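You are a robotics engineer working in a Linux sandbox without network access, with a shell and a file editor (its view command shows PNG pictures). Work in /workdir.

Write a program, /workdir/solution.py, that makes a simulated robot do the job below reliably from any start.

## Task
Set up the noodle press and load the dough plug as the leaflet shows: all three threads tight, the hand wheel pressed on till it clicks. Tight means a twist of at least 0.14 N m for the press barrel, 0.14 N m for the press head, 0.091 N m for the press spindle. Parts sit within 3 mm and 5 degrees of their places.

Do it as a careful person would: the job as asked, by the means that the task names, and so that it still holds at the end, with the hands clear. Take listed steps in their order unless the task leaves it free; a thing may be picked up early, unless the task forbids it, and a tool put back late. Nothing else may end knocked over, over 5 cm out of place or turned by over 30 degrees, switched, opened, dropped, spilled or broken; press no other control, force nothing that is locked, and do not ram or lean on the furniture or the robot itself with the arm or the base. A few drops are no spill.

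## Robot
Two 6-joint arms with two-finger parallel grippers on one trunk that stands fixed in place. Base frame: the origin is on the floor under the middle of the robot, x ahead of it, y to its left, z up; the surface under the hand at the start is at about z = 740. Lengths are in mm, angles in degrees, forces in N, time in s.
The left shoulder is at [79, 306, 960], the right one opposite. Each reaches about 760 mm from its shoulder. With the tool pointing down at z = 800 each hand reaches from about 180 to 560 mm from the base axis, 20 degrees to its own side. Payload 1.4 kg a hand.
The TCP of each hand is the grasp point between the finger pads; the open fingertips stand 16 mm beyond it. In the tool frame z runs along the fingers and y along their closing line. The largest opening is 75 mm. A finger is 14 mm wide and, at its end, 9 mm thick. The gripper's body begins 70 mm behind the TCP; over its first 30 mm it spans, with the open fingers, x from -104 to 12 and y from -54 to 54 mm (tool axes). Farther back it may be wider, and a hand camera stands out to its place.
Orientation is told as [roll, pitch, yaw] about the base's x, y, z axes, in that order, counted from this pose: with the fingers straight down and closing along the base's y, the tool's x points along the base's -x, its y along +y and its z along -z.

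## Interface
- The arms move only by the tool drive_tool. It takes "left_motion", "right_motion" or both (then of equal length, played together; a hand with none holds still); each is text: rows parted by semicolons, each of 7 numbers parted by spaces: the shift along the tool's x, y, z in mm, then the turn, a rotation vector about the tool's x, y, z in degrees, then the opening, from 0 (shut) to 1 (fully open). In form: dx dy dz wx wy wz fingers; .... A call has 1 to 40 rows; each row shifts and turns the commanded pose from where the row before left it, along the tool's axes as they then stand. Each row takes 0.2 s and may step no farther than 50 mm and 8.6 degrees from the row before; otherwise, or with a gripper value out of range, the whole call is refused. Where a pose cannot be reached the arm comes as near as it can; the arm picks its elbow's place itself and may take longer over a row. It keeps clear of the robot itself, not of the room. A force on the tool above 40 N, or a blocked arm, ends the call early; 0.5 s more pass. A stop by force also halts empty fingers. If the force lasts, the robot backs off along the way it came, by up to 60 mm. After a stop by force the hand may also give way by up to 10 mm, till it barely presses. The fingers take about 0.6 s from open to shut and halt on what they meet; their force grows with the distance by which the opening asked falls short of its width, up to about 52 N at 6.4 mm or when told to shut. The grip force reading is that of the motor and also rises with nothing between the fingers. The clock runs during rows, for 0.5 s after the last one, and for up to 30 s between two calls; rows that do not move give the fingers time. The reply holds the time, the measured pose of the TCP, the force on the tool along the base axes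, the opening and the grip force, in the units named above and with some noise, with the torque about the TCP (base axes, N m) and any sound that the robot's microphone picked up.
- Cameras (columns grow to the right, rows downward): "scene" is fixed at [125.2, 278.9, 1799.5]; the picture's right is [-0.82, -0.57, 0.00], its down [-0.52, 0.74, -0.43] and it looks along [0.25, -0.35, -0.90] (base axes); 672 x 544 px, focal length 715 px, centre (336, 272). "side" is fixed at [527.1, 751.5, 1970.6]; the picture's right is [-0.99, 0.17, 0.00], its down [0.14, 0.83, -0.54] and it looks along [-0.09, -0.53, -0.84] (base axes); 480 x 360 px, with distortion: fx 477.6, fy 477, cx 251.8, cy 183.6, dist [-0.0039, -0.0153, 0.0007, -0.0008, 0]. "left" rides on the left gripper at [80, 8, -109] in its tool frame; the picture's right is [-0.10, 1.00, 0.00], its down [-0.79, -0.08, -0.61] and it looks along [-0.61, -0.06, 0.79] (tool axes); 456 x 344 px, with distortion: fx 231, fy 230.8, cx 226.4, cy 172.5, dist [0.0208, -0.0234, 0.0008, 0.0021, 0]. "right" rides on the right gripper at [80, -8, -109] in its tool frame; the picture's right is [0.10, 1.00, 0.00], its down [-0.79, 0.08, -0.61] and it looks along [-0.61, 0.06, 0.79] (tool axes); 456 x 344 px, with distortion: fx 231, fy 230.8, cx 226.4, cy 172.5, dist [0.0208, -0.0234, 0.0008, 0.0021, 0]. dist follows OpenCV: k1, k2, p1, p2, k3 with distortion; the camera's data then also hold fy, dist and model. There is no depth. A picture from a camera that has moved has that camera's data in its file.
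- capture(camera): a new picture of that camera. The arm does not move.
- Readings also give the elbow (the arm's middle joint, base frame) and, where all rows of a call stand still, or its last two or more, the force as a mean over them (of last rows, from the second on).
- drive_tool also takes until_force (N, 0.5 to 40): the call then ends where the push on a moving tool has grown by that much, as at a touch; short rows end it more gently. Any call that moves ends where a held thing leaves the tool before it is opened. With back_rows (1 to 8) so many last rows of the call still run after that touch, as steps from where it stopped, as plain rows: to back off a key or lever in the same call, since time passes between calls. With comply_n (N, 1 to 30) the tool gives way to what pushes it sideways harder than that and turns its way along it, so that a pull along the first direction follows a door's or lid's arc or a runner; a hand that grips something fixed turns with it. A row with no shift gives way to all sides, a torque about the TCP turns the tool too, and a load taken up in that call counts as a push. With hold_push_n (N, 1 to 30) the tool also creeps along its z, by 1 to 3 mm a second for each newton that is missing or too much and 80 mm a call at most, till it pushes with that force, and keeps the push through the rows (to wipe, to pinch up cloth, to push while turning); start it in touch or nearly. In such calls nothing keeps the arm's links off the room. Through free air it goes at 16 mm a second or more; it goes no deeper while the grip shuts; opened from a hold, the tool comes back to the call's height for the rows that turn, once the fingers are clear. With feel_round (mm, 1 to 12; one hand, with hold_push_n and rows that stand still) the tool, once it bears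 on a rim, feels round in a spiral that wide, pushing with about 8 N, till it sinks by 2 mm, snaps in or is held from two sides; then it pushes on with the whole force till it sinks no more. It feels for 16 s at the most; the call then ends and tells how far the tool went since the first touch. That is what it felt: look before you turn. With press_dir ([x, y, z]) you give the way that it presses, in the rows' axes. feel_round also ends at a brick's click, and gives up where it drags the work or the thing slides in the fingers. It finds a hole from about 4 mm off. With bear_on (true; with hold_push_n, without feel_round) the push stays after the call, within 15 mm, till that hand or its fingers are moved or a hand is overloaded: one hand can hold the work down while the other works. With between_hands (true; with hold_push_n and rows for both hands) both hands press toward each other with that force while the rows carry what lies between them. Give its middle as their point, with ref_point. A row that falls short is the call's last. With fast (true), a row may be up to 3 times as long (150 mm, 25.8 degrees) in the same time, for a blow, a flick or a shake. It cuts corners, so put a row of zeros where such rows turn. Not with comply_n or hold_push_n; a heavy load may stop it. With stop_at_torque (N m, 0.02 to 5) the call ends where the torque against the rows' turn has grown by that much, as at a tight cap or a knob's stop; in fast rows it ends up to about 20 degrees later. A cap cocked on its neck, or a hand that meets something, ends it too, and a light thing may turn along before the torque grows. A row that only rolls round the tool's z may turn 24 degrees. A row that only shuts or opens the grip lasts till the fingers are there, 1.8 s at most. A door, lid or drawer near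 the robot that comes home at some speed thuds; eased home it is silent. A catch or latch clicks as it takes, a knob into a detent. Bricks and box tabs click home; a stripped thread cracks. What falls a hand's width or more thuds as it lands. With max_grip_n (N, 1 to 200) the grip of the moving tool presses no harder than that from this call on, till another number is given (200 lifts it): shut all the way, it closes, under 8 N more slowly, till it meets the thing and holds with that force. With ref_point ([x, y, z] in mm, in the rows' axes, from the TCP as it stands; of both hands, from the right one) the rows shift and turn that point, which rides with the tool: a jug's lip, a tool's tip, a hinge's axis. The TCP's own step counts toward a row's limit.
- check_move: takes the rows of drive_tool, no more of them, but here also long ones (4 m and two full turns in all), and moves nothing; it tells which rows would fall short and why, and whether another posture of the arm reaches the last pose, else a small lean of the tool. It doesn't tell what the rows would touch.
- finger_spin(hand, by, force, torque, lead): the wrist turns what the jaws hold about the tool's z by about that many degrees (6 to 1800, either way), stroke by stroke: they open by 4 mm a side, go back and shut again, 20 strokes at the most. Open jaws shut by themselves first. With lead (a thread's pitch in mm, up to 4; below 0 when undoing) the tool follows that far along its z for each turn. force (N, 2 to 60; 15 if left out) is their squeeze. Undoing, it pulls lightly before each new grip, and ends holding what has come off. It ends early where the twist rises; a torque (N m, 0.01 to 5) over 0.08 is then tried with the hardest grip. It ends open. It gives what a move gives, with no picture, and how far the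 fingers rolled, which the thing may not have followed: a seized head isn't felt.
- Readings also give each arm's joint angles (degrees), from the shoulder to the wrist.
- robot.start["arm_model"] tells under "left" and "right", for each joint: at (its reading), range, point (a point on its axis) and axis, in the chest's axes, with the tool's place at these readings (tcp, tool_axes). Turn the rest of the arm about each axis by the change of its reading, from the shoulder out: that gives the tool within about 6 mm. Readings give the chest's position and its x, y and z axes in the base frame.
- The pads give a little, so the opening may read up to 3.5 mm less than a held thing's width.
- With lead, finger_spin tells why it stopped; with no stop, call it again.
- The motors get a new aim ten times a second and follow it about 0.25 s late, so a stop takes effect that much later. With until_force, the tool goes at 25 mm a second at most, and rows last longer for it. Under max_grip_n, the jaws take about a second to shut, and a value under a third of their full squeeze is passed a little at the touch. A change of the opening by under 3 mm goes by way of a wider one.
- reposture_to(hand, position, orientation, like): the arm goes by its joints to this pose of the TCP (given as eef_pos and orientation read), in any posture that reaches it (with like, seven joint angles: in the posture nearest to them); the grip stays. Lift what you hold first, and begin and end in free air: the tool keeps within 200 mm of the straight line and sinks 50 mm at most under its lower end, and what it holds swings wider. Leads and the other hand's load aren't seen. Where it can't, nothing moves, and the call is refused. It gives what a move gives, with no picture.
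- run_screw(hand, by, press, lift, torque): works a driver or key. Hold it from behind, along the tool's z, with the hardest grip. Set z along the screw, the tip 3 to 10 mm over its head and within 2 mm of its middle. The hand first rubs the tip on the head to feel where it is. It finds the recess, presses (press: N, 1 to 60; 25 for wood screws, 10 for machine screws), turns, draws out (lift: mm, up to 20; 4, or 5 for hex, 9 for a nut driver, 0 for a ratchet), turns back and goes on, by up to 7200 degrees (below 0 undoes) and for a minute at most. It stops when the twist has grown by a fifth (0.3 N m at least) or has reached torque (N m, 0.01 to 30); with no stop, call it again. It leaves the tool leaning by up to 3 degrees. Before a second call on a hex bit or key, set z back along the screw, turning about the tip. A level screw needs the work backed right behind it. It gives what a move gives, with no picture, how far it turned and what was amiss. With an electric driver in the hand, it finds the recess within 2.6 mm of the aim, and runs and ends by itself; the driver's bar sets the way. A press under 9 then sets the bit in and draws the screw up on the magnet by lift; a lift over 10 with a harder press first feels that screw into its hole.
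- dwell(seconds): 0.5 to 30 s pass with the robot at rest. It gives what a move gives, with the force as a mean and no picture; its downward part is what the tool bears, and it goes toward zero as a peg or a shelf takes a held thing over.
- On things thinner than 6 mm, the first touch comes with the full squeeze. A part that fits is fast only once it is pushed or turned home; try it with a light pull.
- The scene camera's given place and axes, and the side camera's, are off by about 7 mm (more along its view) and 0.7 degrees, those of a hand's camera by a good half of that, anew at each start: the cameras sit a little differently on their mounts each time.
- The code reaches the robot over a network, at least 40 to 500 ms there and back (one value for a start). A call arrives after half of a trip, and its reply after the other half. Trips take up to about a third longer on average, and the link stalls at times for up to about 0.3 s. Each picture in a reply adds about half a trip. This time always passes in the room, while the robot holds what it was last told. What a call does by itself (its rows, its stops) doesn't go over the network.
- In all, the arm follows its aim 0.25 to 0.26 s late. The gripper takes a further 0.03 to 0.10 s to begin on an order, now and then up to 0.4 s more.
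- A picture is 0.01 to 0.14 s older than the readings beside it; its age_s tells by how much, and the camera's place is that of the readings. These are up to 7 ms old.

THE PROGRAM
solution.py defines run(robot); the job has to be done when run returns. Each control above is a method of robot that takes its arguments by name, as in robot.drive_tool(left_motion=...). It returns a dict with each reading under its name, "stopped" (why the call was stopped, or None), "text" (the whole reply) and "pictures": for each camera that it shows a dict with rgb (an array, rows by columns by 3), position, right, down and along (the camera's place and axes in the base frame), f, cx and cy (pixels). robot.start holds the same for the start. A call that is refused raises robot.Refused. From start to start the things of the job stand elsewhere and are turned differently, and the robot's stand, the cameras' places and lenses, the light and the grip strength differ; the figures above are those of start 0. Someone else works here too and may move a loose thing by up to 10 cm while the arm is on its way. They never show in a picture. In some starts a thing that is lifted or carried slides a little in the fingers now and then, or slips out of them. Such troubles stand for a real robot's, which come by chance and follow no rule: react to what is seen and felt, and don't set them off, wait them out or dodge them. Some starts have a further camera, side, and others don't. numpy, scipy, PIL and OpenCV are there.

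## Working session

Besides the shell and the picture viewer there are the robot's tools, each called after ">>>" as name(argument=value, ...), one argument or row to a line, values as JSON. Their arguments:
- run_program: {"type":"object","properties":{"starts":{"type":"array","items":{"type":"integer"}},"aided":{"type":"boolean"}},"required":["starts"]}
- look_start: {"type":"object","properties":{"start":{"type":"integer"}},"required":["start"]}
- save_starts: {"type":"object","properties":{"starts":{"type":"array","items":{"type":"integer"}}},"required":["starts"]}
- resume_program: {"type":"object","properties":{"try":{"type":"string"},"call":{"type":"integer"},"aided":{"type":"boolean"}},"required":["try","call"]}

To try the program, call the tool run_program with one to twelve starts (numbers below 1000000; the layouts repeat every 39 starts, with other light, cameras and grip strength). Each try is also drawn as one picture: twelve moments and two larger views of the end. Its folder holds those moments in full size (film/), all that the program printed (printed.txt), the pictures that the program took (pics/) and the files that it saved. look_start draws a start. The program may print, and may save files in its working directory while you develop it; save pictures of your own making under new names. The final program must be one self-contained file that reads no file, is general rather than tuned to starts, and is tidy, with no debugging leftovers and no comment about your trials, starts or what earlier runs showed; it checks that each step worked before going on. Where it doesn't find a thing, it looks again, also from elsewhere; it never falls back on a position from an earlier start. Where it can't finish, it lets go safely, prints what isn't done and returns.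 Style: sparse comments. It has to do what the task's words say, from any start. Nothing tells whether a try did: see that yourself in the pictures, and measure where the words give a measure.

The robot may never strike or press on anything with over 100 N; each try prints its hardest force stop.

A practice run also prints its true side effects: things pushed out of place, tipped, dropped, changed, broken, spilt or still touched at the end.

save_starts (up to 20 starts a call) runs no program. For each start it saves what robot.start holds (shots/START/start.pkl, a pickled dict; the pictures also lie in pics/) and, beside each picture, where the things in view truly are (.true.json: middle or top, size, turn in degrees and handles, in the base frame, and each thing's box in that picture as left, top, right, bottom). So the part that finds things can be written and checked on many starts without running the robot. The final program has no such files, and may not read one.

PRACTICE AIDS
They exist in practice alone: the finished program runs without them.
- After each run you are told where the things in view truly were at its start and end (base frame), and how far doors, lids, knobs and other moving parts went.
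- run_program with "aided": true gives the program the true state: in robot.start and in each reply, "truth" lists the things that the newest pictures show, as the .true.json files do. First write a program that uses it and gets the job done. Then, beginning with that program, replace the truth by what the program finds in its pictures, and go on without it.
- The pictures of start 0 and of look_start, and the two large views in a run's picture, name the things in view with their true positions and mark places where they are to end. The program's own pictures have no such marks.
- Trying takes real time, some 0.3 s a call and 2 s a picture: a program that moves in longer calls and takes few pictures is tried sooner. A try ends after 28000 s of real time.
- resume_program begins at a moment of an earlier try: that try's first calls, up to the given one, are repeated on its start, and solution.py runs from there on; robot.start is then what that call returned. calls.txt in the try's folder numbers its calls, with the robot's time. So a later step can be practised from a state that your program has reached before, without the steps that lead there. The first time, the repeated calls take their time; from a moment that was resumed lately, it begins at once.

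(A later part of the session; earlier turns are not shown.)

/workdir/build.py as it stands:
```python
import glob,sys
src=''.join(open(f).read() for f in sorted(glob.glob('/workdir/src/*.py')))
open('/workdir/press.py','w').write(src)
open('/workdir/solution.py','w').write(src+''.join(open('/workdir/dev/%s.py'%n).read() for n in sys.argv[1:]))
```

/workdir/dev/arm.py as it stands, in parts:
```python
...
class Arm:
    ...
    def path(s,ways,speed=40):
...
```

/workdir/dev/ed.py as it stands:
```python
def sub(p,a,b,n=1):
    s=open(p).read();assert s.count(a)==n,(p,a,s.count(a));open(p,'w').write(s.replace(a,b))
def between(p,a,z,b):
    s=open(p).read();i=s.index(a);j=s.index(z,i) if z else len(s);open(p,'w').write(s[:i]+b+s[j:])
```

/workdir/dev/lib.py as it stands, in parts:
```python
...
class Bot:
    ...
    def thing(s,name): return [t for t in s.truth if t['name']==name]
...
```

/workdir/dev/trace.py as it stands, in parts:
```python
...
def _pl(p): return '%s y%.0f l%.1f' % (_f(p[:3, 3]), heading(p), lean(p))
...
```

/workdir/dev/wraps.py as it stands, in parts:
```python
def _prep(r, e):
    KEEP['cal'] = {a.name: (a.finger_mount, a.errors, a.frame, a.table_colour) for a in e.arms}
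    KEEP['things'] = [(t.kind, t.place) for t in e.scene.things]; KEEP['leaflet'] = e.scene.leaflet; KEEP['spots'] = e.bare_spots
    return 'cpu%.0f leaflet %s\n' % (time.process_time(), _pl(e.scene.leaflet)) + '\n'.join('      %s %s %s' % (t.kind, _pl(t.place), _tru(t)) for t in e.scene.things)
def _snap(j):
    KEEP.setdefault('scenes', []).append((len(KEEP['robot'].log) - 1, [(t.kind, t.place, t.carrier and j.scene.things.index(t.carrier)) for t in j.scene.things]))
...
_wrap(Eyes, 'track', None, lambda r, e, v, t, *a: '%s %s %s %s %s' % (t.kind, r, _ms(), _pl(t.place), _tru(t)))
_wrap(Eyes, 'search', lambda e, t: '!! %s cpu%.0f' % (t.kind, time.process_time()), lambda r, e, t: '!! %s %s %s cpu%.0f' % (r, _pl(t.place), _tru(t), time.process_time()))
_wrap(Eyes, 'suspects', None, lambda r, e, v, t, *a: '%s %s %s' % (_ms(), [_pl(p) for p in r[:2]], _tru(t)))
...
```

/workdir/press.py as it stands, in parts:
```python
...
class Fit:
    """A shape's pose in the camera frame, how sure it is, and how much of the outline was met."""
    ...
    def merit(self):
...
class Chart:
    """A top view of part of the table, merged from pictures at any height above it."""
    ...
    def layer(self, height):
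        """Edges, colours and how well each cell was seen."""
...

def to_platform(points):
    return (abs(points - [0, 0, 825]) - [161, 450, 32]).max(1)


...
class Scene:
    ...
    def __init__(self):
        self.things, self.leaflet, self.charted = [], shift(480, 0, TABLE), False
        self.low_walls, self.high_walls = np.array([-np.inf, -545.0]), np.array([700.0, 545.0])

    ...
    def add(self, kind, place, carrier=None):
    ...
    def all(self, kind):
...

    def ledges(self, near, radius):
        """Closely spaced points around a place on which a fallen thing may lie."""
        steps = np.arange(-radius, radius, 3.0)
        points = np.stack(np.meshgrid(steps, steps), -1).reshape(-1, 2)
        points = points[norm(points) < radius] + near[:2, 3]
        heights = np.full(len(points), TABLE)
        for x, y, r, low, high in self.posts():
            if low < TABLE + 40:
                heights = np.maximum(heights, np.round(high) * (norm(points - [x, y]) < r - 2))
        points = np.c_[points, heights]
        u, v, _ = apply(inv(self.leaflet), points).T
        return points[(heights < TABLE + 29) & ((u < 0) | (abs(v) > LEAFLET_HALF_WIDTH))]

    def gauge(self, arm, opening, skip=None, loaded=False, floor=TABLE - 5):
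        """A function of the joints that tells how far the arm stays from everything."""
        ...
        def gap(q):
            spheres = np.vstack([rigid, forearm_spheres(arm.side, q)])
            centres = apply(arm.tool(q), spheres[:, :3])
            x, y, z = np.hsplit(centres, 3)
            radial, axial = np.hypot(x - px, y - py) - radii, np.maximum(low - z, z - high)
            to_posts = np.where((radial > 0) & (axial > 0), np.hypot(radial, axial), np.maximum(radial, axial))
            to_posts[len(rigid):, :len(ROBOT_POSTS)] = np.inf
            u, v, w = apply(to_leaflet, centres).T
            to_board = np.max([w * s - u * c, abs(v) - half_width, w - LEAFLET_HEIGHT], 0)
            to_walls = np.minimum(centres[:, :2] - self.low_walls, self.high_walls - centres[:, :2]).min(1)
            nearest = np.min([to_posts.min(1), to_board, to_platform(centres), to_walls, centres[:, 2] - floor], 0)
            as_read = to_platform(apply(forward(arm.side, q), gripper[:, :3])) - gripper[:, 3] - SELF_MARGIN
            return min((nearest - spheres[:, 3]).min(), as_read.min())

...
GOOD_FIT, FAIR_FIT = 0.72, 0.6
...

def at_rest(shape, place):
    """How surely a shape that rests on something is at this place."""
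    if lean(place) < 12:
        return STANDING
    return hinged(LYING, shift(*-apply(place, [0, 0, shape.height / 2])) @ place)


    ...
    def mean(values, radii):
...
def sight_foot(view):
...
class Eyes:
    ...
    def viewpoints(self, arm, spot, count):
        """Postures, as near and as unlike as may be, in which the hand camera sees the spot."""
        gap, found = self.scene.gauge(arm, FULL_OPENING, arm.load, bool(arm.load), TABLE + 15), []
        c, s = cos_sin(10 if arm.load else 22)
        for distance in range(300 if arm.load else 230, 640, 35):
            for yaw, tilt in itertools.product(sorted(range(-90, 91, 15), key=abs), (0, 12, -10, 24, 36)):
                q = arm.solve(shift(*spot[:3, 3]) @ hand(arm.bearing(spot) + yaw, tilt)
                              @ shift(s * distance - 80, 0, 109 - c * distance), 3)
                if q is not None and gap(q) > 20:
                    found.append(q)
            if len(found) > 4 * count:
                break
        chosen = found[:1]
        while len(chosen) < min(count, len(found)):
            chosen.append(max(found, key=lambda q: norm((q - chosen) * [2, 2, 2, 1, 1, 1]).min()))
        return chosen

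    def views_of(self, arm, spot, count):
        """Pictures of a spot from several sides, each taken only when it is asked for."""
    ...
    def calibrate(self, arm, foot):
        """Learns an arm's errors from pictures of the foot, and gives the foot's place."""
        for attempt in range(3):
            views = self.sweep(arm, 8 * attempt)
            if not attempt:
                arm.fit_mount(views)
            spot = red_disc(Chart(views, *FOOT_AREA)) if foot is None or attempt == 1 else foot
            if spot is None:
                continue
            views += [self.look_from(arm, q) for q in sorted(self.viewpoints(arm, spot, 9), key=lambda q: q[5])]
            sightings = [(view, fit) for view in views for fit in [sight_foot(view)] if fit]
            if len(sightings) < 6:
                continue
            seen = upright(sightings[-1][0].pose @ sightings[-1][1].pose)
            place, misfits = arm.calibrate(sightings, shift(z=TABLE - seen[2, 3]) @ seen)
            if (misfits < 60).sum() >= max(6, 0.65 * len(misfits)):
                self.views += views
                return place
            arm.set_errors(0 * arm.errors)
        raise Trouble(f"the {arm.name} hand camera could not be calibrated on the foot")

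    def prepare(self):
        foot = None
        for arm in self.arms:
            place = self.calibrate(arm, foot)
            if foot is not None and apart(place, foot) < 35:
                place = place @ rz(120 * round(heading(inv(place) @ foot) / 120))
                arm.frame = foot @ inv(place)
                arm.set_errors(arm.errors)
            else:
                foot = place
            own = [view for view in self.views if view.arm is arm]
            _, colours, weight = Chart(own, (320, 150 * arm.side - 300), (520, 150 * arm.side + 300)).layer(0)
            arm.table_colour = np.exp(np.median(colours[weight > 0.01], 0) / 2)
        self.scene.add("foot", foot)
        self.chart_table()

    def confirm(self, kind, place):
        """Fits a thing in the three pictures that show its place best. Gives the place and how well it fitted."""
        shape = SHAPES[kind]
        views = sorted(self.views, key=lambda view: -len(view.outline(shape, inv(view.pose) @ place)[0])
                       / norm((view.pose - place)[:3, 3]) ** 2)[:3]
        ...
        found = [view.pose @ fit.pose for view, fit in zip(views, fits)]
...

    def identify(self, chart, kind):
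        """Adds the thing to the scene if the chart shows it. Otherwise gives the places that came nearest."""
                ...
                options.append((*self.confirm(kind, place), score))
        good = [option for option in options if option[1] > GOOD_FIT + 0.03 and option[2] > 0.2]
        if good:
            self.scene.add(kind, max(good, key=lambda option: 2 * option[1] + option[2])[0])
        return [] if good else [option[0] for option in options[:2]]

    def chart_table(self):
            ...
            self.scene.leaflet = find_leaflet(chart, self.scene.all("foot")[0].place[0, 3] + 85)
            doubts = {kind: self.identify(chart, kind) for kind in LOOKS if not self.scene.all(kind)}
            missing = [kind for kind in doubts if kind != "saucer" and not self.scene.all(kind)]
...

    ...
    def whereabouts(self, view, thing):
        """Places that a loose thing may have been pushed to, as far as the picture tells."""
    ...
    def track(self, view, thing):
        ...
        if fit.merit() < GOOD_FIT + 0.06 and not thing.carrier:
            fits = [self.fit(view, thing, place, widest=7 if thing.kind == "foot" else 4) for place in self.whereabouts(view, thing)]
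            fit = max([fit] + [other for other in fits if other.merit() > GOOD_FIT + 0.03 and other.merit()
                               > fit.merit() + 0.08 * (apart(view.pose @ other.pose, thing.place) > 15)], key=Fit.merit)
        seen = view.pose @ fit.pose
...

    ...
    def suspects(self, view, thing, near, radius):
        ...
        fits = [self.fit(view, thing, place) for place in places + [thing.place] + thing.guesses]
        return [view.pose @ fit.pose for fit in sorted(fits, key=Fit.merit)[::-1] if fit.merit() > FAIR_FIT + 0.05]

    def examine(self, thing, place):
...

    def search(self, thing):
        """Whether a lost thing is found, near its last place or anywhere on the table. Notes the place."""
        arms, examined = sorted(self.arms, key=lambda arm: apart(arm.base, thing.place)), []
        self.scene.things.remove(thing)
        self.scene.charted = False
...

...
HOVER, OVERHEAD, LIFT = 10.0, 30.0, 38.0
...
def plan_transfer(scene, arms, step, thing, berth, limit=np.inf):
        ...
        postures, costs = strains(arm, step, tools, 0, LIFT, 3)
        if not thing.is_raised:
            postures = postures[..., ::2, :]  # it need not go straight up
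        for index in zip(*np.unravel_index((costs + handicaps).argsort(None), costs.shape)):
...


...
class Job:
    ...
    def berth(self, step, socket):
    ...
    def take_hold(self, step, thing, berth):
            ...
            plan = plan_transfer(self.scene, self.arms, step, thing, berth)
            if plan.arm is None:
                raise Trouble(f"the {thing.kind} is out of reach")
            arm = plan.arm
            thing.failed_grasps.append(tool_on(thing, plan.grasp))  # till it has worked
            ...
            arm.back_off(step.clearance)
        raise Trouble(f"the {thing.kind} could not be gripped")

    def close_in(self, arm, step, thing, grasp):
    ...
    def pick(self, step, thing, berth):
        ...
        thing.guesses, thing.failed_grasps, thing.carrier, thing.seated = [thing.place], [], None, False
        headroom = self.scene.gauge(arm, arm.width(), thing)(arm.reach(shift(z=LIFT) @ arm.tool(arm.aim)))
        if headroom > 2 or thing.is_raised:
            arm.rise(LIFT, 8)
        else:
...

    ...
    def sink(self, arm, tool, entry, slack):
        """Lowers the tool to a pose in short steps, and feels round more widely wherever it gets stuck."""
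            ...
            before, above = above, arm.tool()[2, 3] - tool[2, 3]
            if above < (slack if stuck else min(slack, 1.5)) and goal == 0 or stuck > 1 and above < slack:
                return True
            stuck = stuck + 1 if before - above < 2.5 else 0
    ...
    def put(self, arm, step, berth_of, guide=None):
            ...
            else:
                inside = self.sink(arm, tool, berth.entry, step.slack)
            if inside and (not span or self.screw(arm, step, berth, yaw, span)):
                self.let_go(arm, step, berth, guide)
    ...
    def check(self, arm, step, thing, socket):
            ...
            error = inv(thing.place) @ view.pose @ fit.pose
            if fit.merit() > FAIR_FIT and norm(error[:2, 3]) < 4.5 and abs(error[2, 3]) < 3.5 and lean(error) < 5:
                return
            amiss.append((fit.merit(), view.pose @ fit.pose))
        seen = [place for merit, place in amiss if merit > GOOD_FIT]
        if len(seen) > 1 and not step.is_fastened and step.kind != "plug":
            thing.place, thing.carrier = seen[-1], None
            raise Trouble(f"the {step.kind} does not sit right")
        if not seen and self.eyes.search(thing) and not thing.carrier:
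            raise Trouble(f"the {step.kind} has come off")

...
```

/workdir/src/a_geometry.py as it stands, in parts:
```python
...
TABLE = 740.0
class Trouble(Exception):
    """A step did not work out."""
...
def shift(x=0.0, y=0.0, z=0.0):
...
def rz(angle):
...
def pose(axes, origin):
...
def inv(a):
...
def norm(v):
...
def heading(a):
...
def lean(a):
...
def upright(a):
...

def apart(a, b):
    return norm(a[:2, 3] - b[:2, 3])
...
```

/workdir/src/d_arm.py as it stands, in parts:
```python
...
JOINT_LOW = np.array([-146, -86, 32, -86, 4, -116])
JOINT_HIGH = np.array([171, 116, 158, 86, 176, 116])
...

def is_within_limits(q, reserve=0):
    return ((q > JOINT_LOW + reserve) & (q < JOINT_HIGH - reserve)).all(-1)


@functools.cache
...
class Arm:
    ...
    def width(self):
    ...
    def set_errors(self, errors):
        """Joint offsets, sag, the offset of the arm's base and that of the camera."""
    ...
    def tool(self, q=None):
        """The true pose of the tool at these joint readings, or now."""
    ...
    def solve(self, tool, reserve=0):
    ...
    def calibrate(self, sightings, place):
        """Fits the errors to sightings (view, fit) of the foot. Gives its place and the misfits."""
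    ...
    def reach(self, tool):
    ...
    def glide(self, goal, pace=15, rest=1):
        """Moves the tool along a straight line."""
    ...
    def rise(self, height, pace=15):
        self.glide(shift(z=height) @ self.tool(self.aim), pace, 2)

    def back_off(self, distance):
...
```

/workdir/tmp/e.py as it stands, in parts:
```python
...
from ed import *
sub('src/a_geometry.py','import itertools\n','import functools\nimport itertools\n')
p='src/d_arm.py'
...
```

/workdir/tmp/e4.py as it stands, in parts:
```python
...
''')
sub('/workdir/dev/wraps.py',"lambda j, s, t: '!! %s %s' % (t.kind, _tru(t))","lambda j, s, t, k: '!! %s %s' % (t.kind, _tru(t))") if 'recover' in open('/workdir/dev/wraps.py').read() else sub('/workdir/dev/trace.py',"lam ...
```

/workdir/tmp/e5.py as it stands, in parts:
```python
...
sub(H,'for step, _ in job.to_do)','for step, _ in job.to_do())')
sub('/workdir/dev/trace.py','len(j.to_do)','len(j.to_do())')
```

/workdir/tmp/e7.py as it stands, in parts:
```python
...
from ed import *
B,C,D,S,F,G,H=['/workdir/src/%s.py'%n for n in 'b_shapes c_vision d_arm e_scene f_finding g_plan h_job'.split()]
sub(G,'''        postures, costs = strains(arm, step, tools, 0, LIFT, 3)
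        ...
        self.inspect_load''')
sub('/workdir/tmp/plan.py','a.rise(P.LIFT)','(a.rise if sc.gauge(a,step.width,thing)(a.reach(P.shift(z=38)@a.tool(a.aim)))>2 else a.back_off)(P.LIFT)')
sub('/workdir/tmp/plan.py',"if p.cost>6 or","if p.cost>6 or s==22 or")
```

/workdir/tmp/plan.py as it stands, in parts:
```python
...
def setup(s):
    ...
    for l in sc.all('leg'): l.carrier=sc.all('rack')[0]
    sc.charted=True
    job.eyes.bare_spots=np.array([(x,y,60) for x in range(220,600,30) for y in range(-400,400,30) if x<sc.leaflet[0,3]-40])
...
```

```bash
cd /workdir && python - <<'E'
import sys;sys.path.insert(0,'dev')
from ed import *
D,E,F,G,H=['src/%s.py'%n for n in ('d_arm','e_scene','f_finding','g_plan','h_job')]
sub(D,'''def is_within_limits(q, reserve=0):
    return ((q > JOINT_LOW + reserve) & (q < JOINT_HIGH - reserve)).all(-1)
''','''def is_within_limits(q, reserve=0):
    """A nearly straight elbow gives little more reach, so it needs more reserve."""
    return ((q > JOINT_LOW + reserve * np.array([1, 1, 3, 1, 1, 1])) & (q < JOINT_HIGH - reserve)).all(-1)
''')
sub(D,'''        self.glide(shift(z=height) @ self.tool(self.aim), pace, 2)
''','''        """Goes straight up, as far as the arm reaches."""
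        here = self.tool(self.aim)
        goals = (shift(z=up) @ here for up in np.linspace(height, 0, 9))
        self.glide(next((goal for goal in goals if self.solve(goal, -1) is not None), here), pace, 2)
''')
sub(E,'''def to_platform(points):
    return (abs(points - [0, 0, 825]) - [161, 450, 32]).max(1)
''','''def to_platform(points, front=161):
    return (abs(points - [0, 0, 825]) - [front, 450, 32]).max(-1)
''')
sub(E,'''        self.things, self.leaflet, self.charted = [], shift(480, 0, TABLE), False
''','''        self.things, self.leaflet, self.platform_front, self.charted = [], shift(480, 0, TABLE), 170.0, False
''')
sub(E,'''    def ledges(self, near, radius):''','''    def is_in_sight(self, cameras, spot):
        """For each of the cameras' poses, whether the platform leaves the view of the spot free."""
        return to_platform(np.linspace(cameras[..., :3, 3], spot[:3, 3], 30), self.platform_front).min(0) > 3

    def ledges(self, near, radius):''')
sub(E,'''            nearest = np.min([to_posts.min(1), to_board, to_platform(centres), to_walls, centres[:, 2] - floor], 0)
''','''            nearest = np.min([to_posts.min(1), to_board, to_platform(centres, self.platform_front), to_walls,
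                              centres[:, 2] - floor], 0)
''')
sub(F,'''def at_rest(shape, place):''','''def find_platform(views):
    """How far out the robot's platform reaches: its lower edge is dark against the table."""
    chart = Chart([view for view in views if view.pose[0, 3] > 180], (120, -440), (205, 440))
    _, colours, weight = chart.layer(55)
    return chart.grid[0, np.gradient(colours.mean(2), axis=1)[(weight > 0.005).all(1)].sum(0).argmax(), 0] - 1


def at_rest(shape, place):''')
sub(F,'''                if q is not None and gap(q) > 20:
''','''                if q is not None and gap(q) > 20 and self.scene.is_in_sight(arm.tool(q) @ arm.mount, spot):
''')
between(F,'''    def prepare(self):''','''    def confirm(''','''    def prepare(self):
        """The foot also ties the two arms' frames together, so it must not have been moved in between."""
        first, second = self.arms
        foot = self.calibrate(first, None)
        place = self.calibrate(second, foot)
        if apart(place, foot) > 20:
            foot = next((on_table(view.pose @ fit.pose) for view in self.views_of(first, place, 4)
                         for fit in [sight_foot(view)] if fit), place)
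        second.frame = foot @ inv(place @ rz(120 * round(heading(inv(place) @ foot) / 120)))
        second.set_errors(second.errors)
        for arm in self.arms:
            own = [view for view in self.views if view.arm is arm]
            _, colours, weight = Chart(own, (320, 150 * arm.side - 300), (520, 150 * arm.side + 300)).layer(0)
            arm.table_colour = np.exp(np.median(colours[weight > 0.01], 0) / 2)
        self.scene.platform_front = find_platform(self.views)
        self.scene.add("foot", foot)
        self.chart_table()

''')
sub(F,'''            seen = upright(sightings[-1][0].pose @ sightings[-1][1].pose)
            place, misfits = arm.calibrate(sightings, shift(z=TABLE - seen[2, 3]) @ seen)
''','''            place, misfits = arm.calibrate(sightings, on_table(sightings[-1][0].pose @ sightings[-1][1].pose))
''')
sub('src/a_geometry.py','''def apart(a, b):''','''def on_table(a):
    return shift(*a[:2, 3], TABLE) @ rz(heading(a))


def apart(a, b):''')
sub(F,'''    def identify(self, chart, kind):''','''    def identify(self, chart, kind, leniency):''')
sub(F,'''        good = [option for option in options if option[1] > GOOD_FIT + 0.03 and option[2] > 0.2]
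        if good:
            self.scene.add(kind, max(good, key=lambda option: 2 * option[1] + option[2])[0])
''','''        good = [(2 * merit + score, place) for place, merit, score in options
                if min(merit + min(score, 0.5) / 5 - 0.81, (score - 0.2) / 2) > -leniency]
        if good:
            self.scene.add(kind, max(good, key=lambda option: option[0])[1])
''')
sub(F,'''self.identify(chart, kind) for''','''self.identify(chart, kind, 0.025 * attempt) for''')
sub(F,'''            fits = [self.fit(view, thing, place, widest=7 if thing.kind == "foot" else 4) for place in self.whereabouts(view, thing)]
''','''            fits = [self.fit(view, thing, place, widest=7 if thing.kind == "foot" else 4)
                    for place in self.whereabouts(view, thing)]
''')
sub(F,'''        return [view.pose @ fit.pose for fit in sorted(fits, key=Fit.merit)[::-1] if fit.merit() > FAIR_FIT + 0.05]
''','''        places = [view.pose @ fit.pose for fit in sorted(fits, key=Fit.merit)[::-1] if fit.merit() > FAIR_FIT + 0.05]
        # What the first pictures show as well is not a thing that has fallen since.
        return [place for place in places if lean(place) < 12 or self.confirm(thing.kind, place)[1] < FAIR_FIT]
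''')
sub(F,'''    def search(self, thing):''','''    def search(self, thing, elsewhere=False):''')
sub(F,'''        arms, examined = sorted(self.arms, key=lambda arm: apart(arm.base, thing.place)), []
''','''        arms, examined = sorted(self.arms, key=lambda arm: apart(arm.base, thing.place)), [thing.place] * 2 * elsewhere
''')
sub(G,'''        if not thing.is_raised:
''','''        costs += 8 * ~scene.is_in_sight(tools @ shift(z=-step.clearance) @ arm.mount, thing.place)
        if not thing.is_raised:
''')
sub(H,'''            if plan.arm is None:
                raise Trouble(f"the {thing.kind} is out of reach")
''','''            if plan.arm is None:
                break
''')
sub(H,'''        raise Trouble(f"the {thing.kind} could not be gripped")
''','''        if thing.setbacks % 2:  # something else may have been taken for it
            self.eyes.search(thing, elsewhere=True)
        raise Trouble(f"the {thing.kind} could not be {'gripped' if plan.arm else 'reached'}")
''')
sub(H,'''        headroom = self.scene.gauge(arm, arm.width(), thing)(arm.reach(shift(z=LIFT) @ arm.tool(arm.aim)))
        if headroom > 2 or thing.is_raised:
''','''        above = arm.solve(shift(z=LIFT) @ arm.tool(arm.aim))
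        if thing.is_raised or above is not None and self.scene.gauge(arm, arm.width(), thing)(above) > 2:
''')
sub(H,'''            if above < (slack if stuck else min(slack, 1.5)) and goal == 0 or stuck > 1 and above < slack:
''','''            if above < 1.3 and goal == 0 or above < slack and stuck > 1:
''')
sub(H,'''                inside = self.sink(arm, tool, berth.entry, step.slack)
''','''                inside = self.sink(arm, tool, berth.entry, step.slack if guide else 5)
''')
sub(H,'''            if fit.merit() > FAIR_FIT and norm(error[:2, 3]) < 4.5 and abs(error[2, 3]) < 3.5 and lean(error) < 5:
                return
            amiss.append((fit.merit(), view.pose @ fit.pose))
        seen = [place for merit, place in amiss if merit > GOOD_FIT]
''','''            if (fit.merit() > FAIR_FIT and norm(error[:2, 3]) < 4.5 and abs(error[2, 3]) < 3.5
                    and lean(error) < np.clip(110 / thing.shape.radius, 2, 5)):
                return
            amiss.append((fit, view.pose @ fit.pose))
        seen = [place for fit, place in amiss if fit.merit() > GOOD_FIT]
''')
sub(H,'''        if not seen and self.eyes.search(thing) and not thing.carrier:
''','''        missing = not seen and any(fit.count > 25 and fit.quality < FAIR_FIT for fit, _ in amiss)
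        if missing and self.eyes.search(thing) and not thing.carrier:
''')
sub('dev/trace.py',"lambda e, t: '!! %s cpu%.0f' % (t.kind, time.process_time()), lambda r, e, t: '!! %s","lambda e, t, **k: '!! %s cpu%.0f' % (t.kind, time.process_time()), lambda r, e, t, **k: '!! %s") if False else None
sub('dev/wraps.py',"lambda e, t: '!! %s cpu%.0f' % (t.kind, time.process_time()), lambda r, e, t: '!! %s","lambda e, t, **k: '!! %s cpu%.0f' % (t.kind, time.process_time()), lambda r, e, t, **k: '!! %s")
sub('dev/wraps.py',"'cpu%.0f leaflet %s\\n' % (time.process_time(), _pl(e.scene.leaflet))","'cpu%.0f leaflet %s platform %.0f\\n' % (time.process_time(), _pl(e.scene.leaflet), e.scene.platform_front)")
sub('tmp/plan.py',"sc.charted=True","sc.charted=True;sc.platform_front=161")
E
grep -n "solve(.*, *-\?[0-9])" src/*.py | cut -c1-150; python build.py hook trace wraps; (OMP_NUM_THREADS=1 python tmp/plan.py $(seq 0 2 38) > tmp/pa.txt & OMP_NUM_THREADS=1 python tmp/plan.py $(seq 1 2 38) > tmp/pb.txt; wait); sort -n tmp/pa.txt tmp/pb.txt
```

```text
src/d_arm.py:206:        q = self.solve(tool, -2)
src/d_arm.py:226:        self.glide(next((goal for goal in goals if self.solve(goal, -1) is not None), here), pace, 2)
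src/d_arm.py:248:        rows = [self.solve(shift(z=-drop) @ self.tool(self.aim)) for drop in np.arange(0, depth, 4)]
src/e_scene.py:140:                q = arm.solve(shift(z=height + 10) @ here, 2)
src/h_job.py:204:            higher = [arm.solve(shift(z=up) @ tool, 2) for up in np.linspace(OVERHEAD, 5, 6)]
0 [457. -86.] t261 
1 [336.   0.] t275 
2 [431. -39.] t270 
3 [300. -40.] t267 
4 [295.  33.] t284 barr r0/6.5[80] 
5 [354.  15.] t277 
6 [ 363. -208.] t269 
7 [465. -74.] t264 
8 [ 483. -173.] t297 head r42/9.0[140] |spin (14)R l42/4.4 r28/4.3[110] T4
9 [ 443. -120.] t269 
10 [ 283. -118.] t265 
11 [375. -32.] t281 
12 [323. -31.] t275 
13 [408. -81.] t268 
14 [393. -55.] t277 spin l28/6.9[90] 
15 [418. -74.] t284 
16 [ 365. -198.] t269 
17 [328. -32.] t267 
18 [523.  21.] t272 barr r35/6.4[80] |head r42/8.0[90] |spin l42/7.0[90] 
19 [ 322. -137.] t263 spin r42/10.9[130] 
20 [360. -71.] t273 
21 [ 392. -105.] t273 
22 [272. -82.] t272 dish l22/3.8 |leg l10/1.2 |leg l10/1.2 |leg l0/0.7 |crad l0/1.6 |die r0/2.1 |barr r0/1.4[240] |plug r0/1.5 |pist r30/6.3 |head r0/2.5[240] |spin r20/3.3[140] |whee r10/1.2 
23 [270.  -3.] t273 
24 [ 423. -133.] t270 
25 [ 394. -226.] t295 spin (12)R l60/9.8 r20/3.1[140] T5
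26 [284. -39.] t278 
27 [ 294. -118.] t268 
28 [332. -39.] t276 
29 [399.  33.] t283 
30 [292. -49.] t267 
31 [ 403. -166.] t279 spin l60/11.2[110] 
32 [ 304. -180.] t272 
33 [380. -11.] t295 head (inf)R r20/3.3 r20/4.1[150] T11
34 [ 354. -131.] t270 
35 [434. -16.] t265 
36 [296. -84.] t266 
37 [415.  49.] t285 spin l42/8.2[130] 
38 [ 345. -196.] t268 
```

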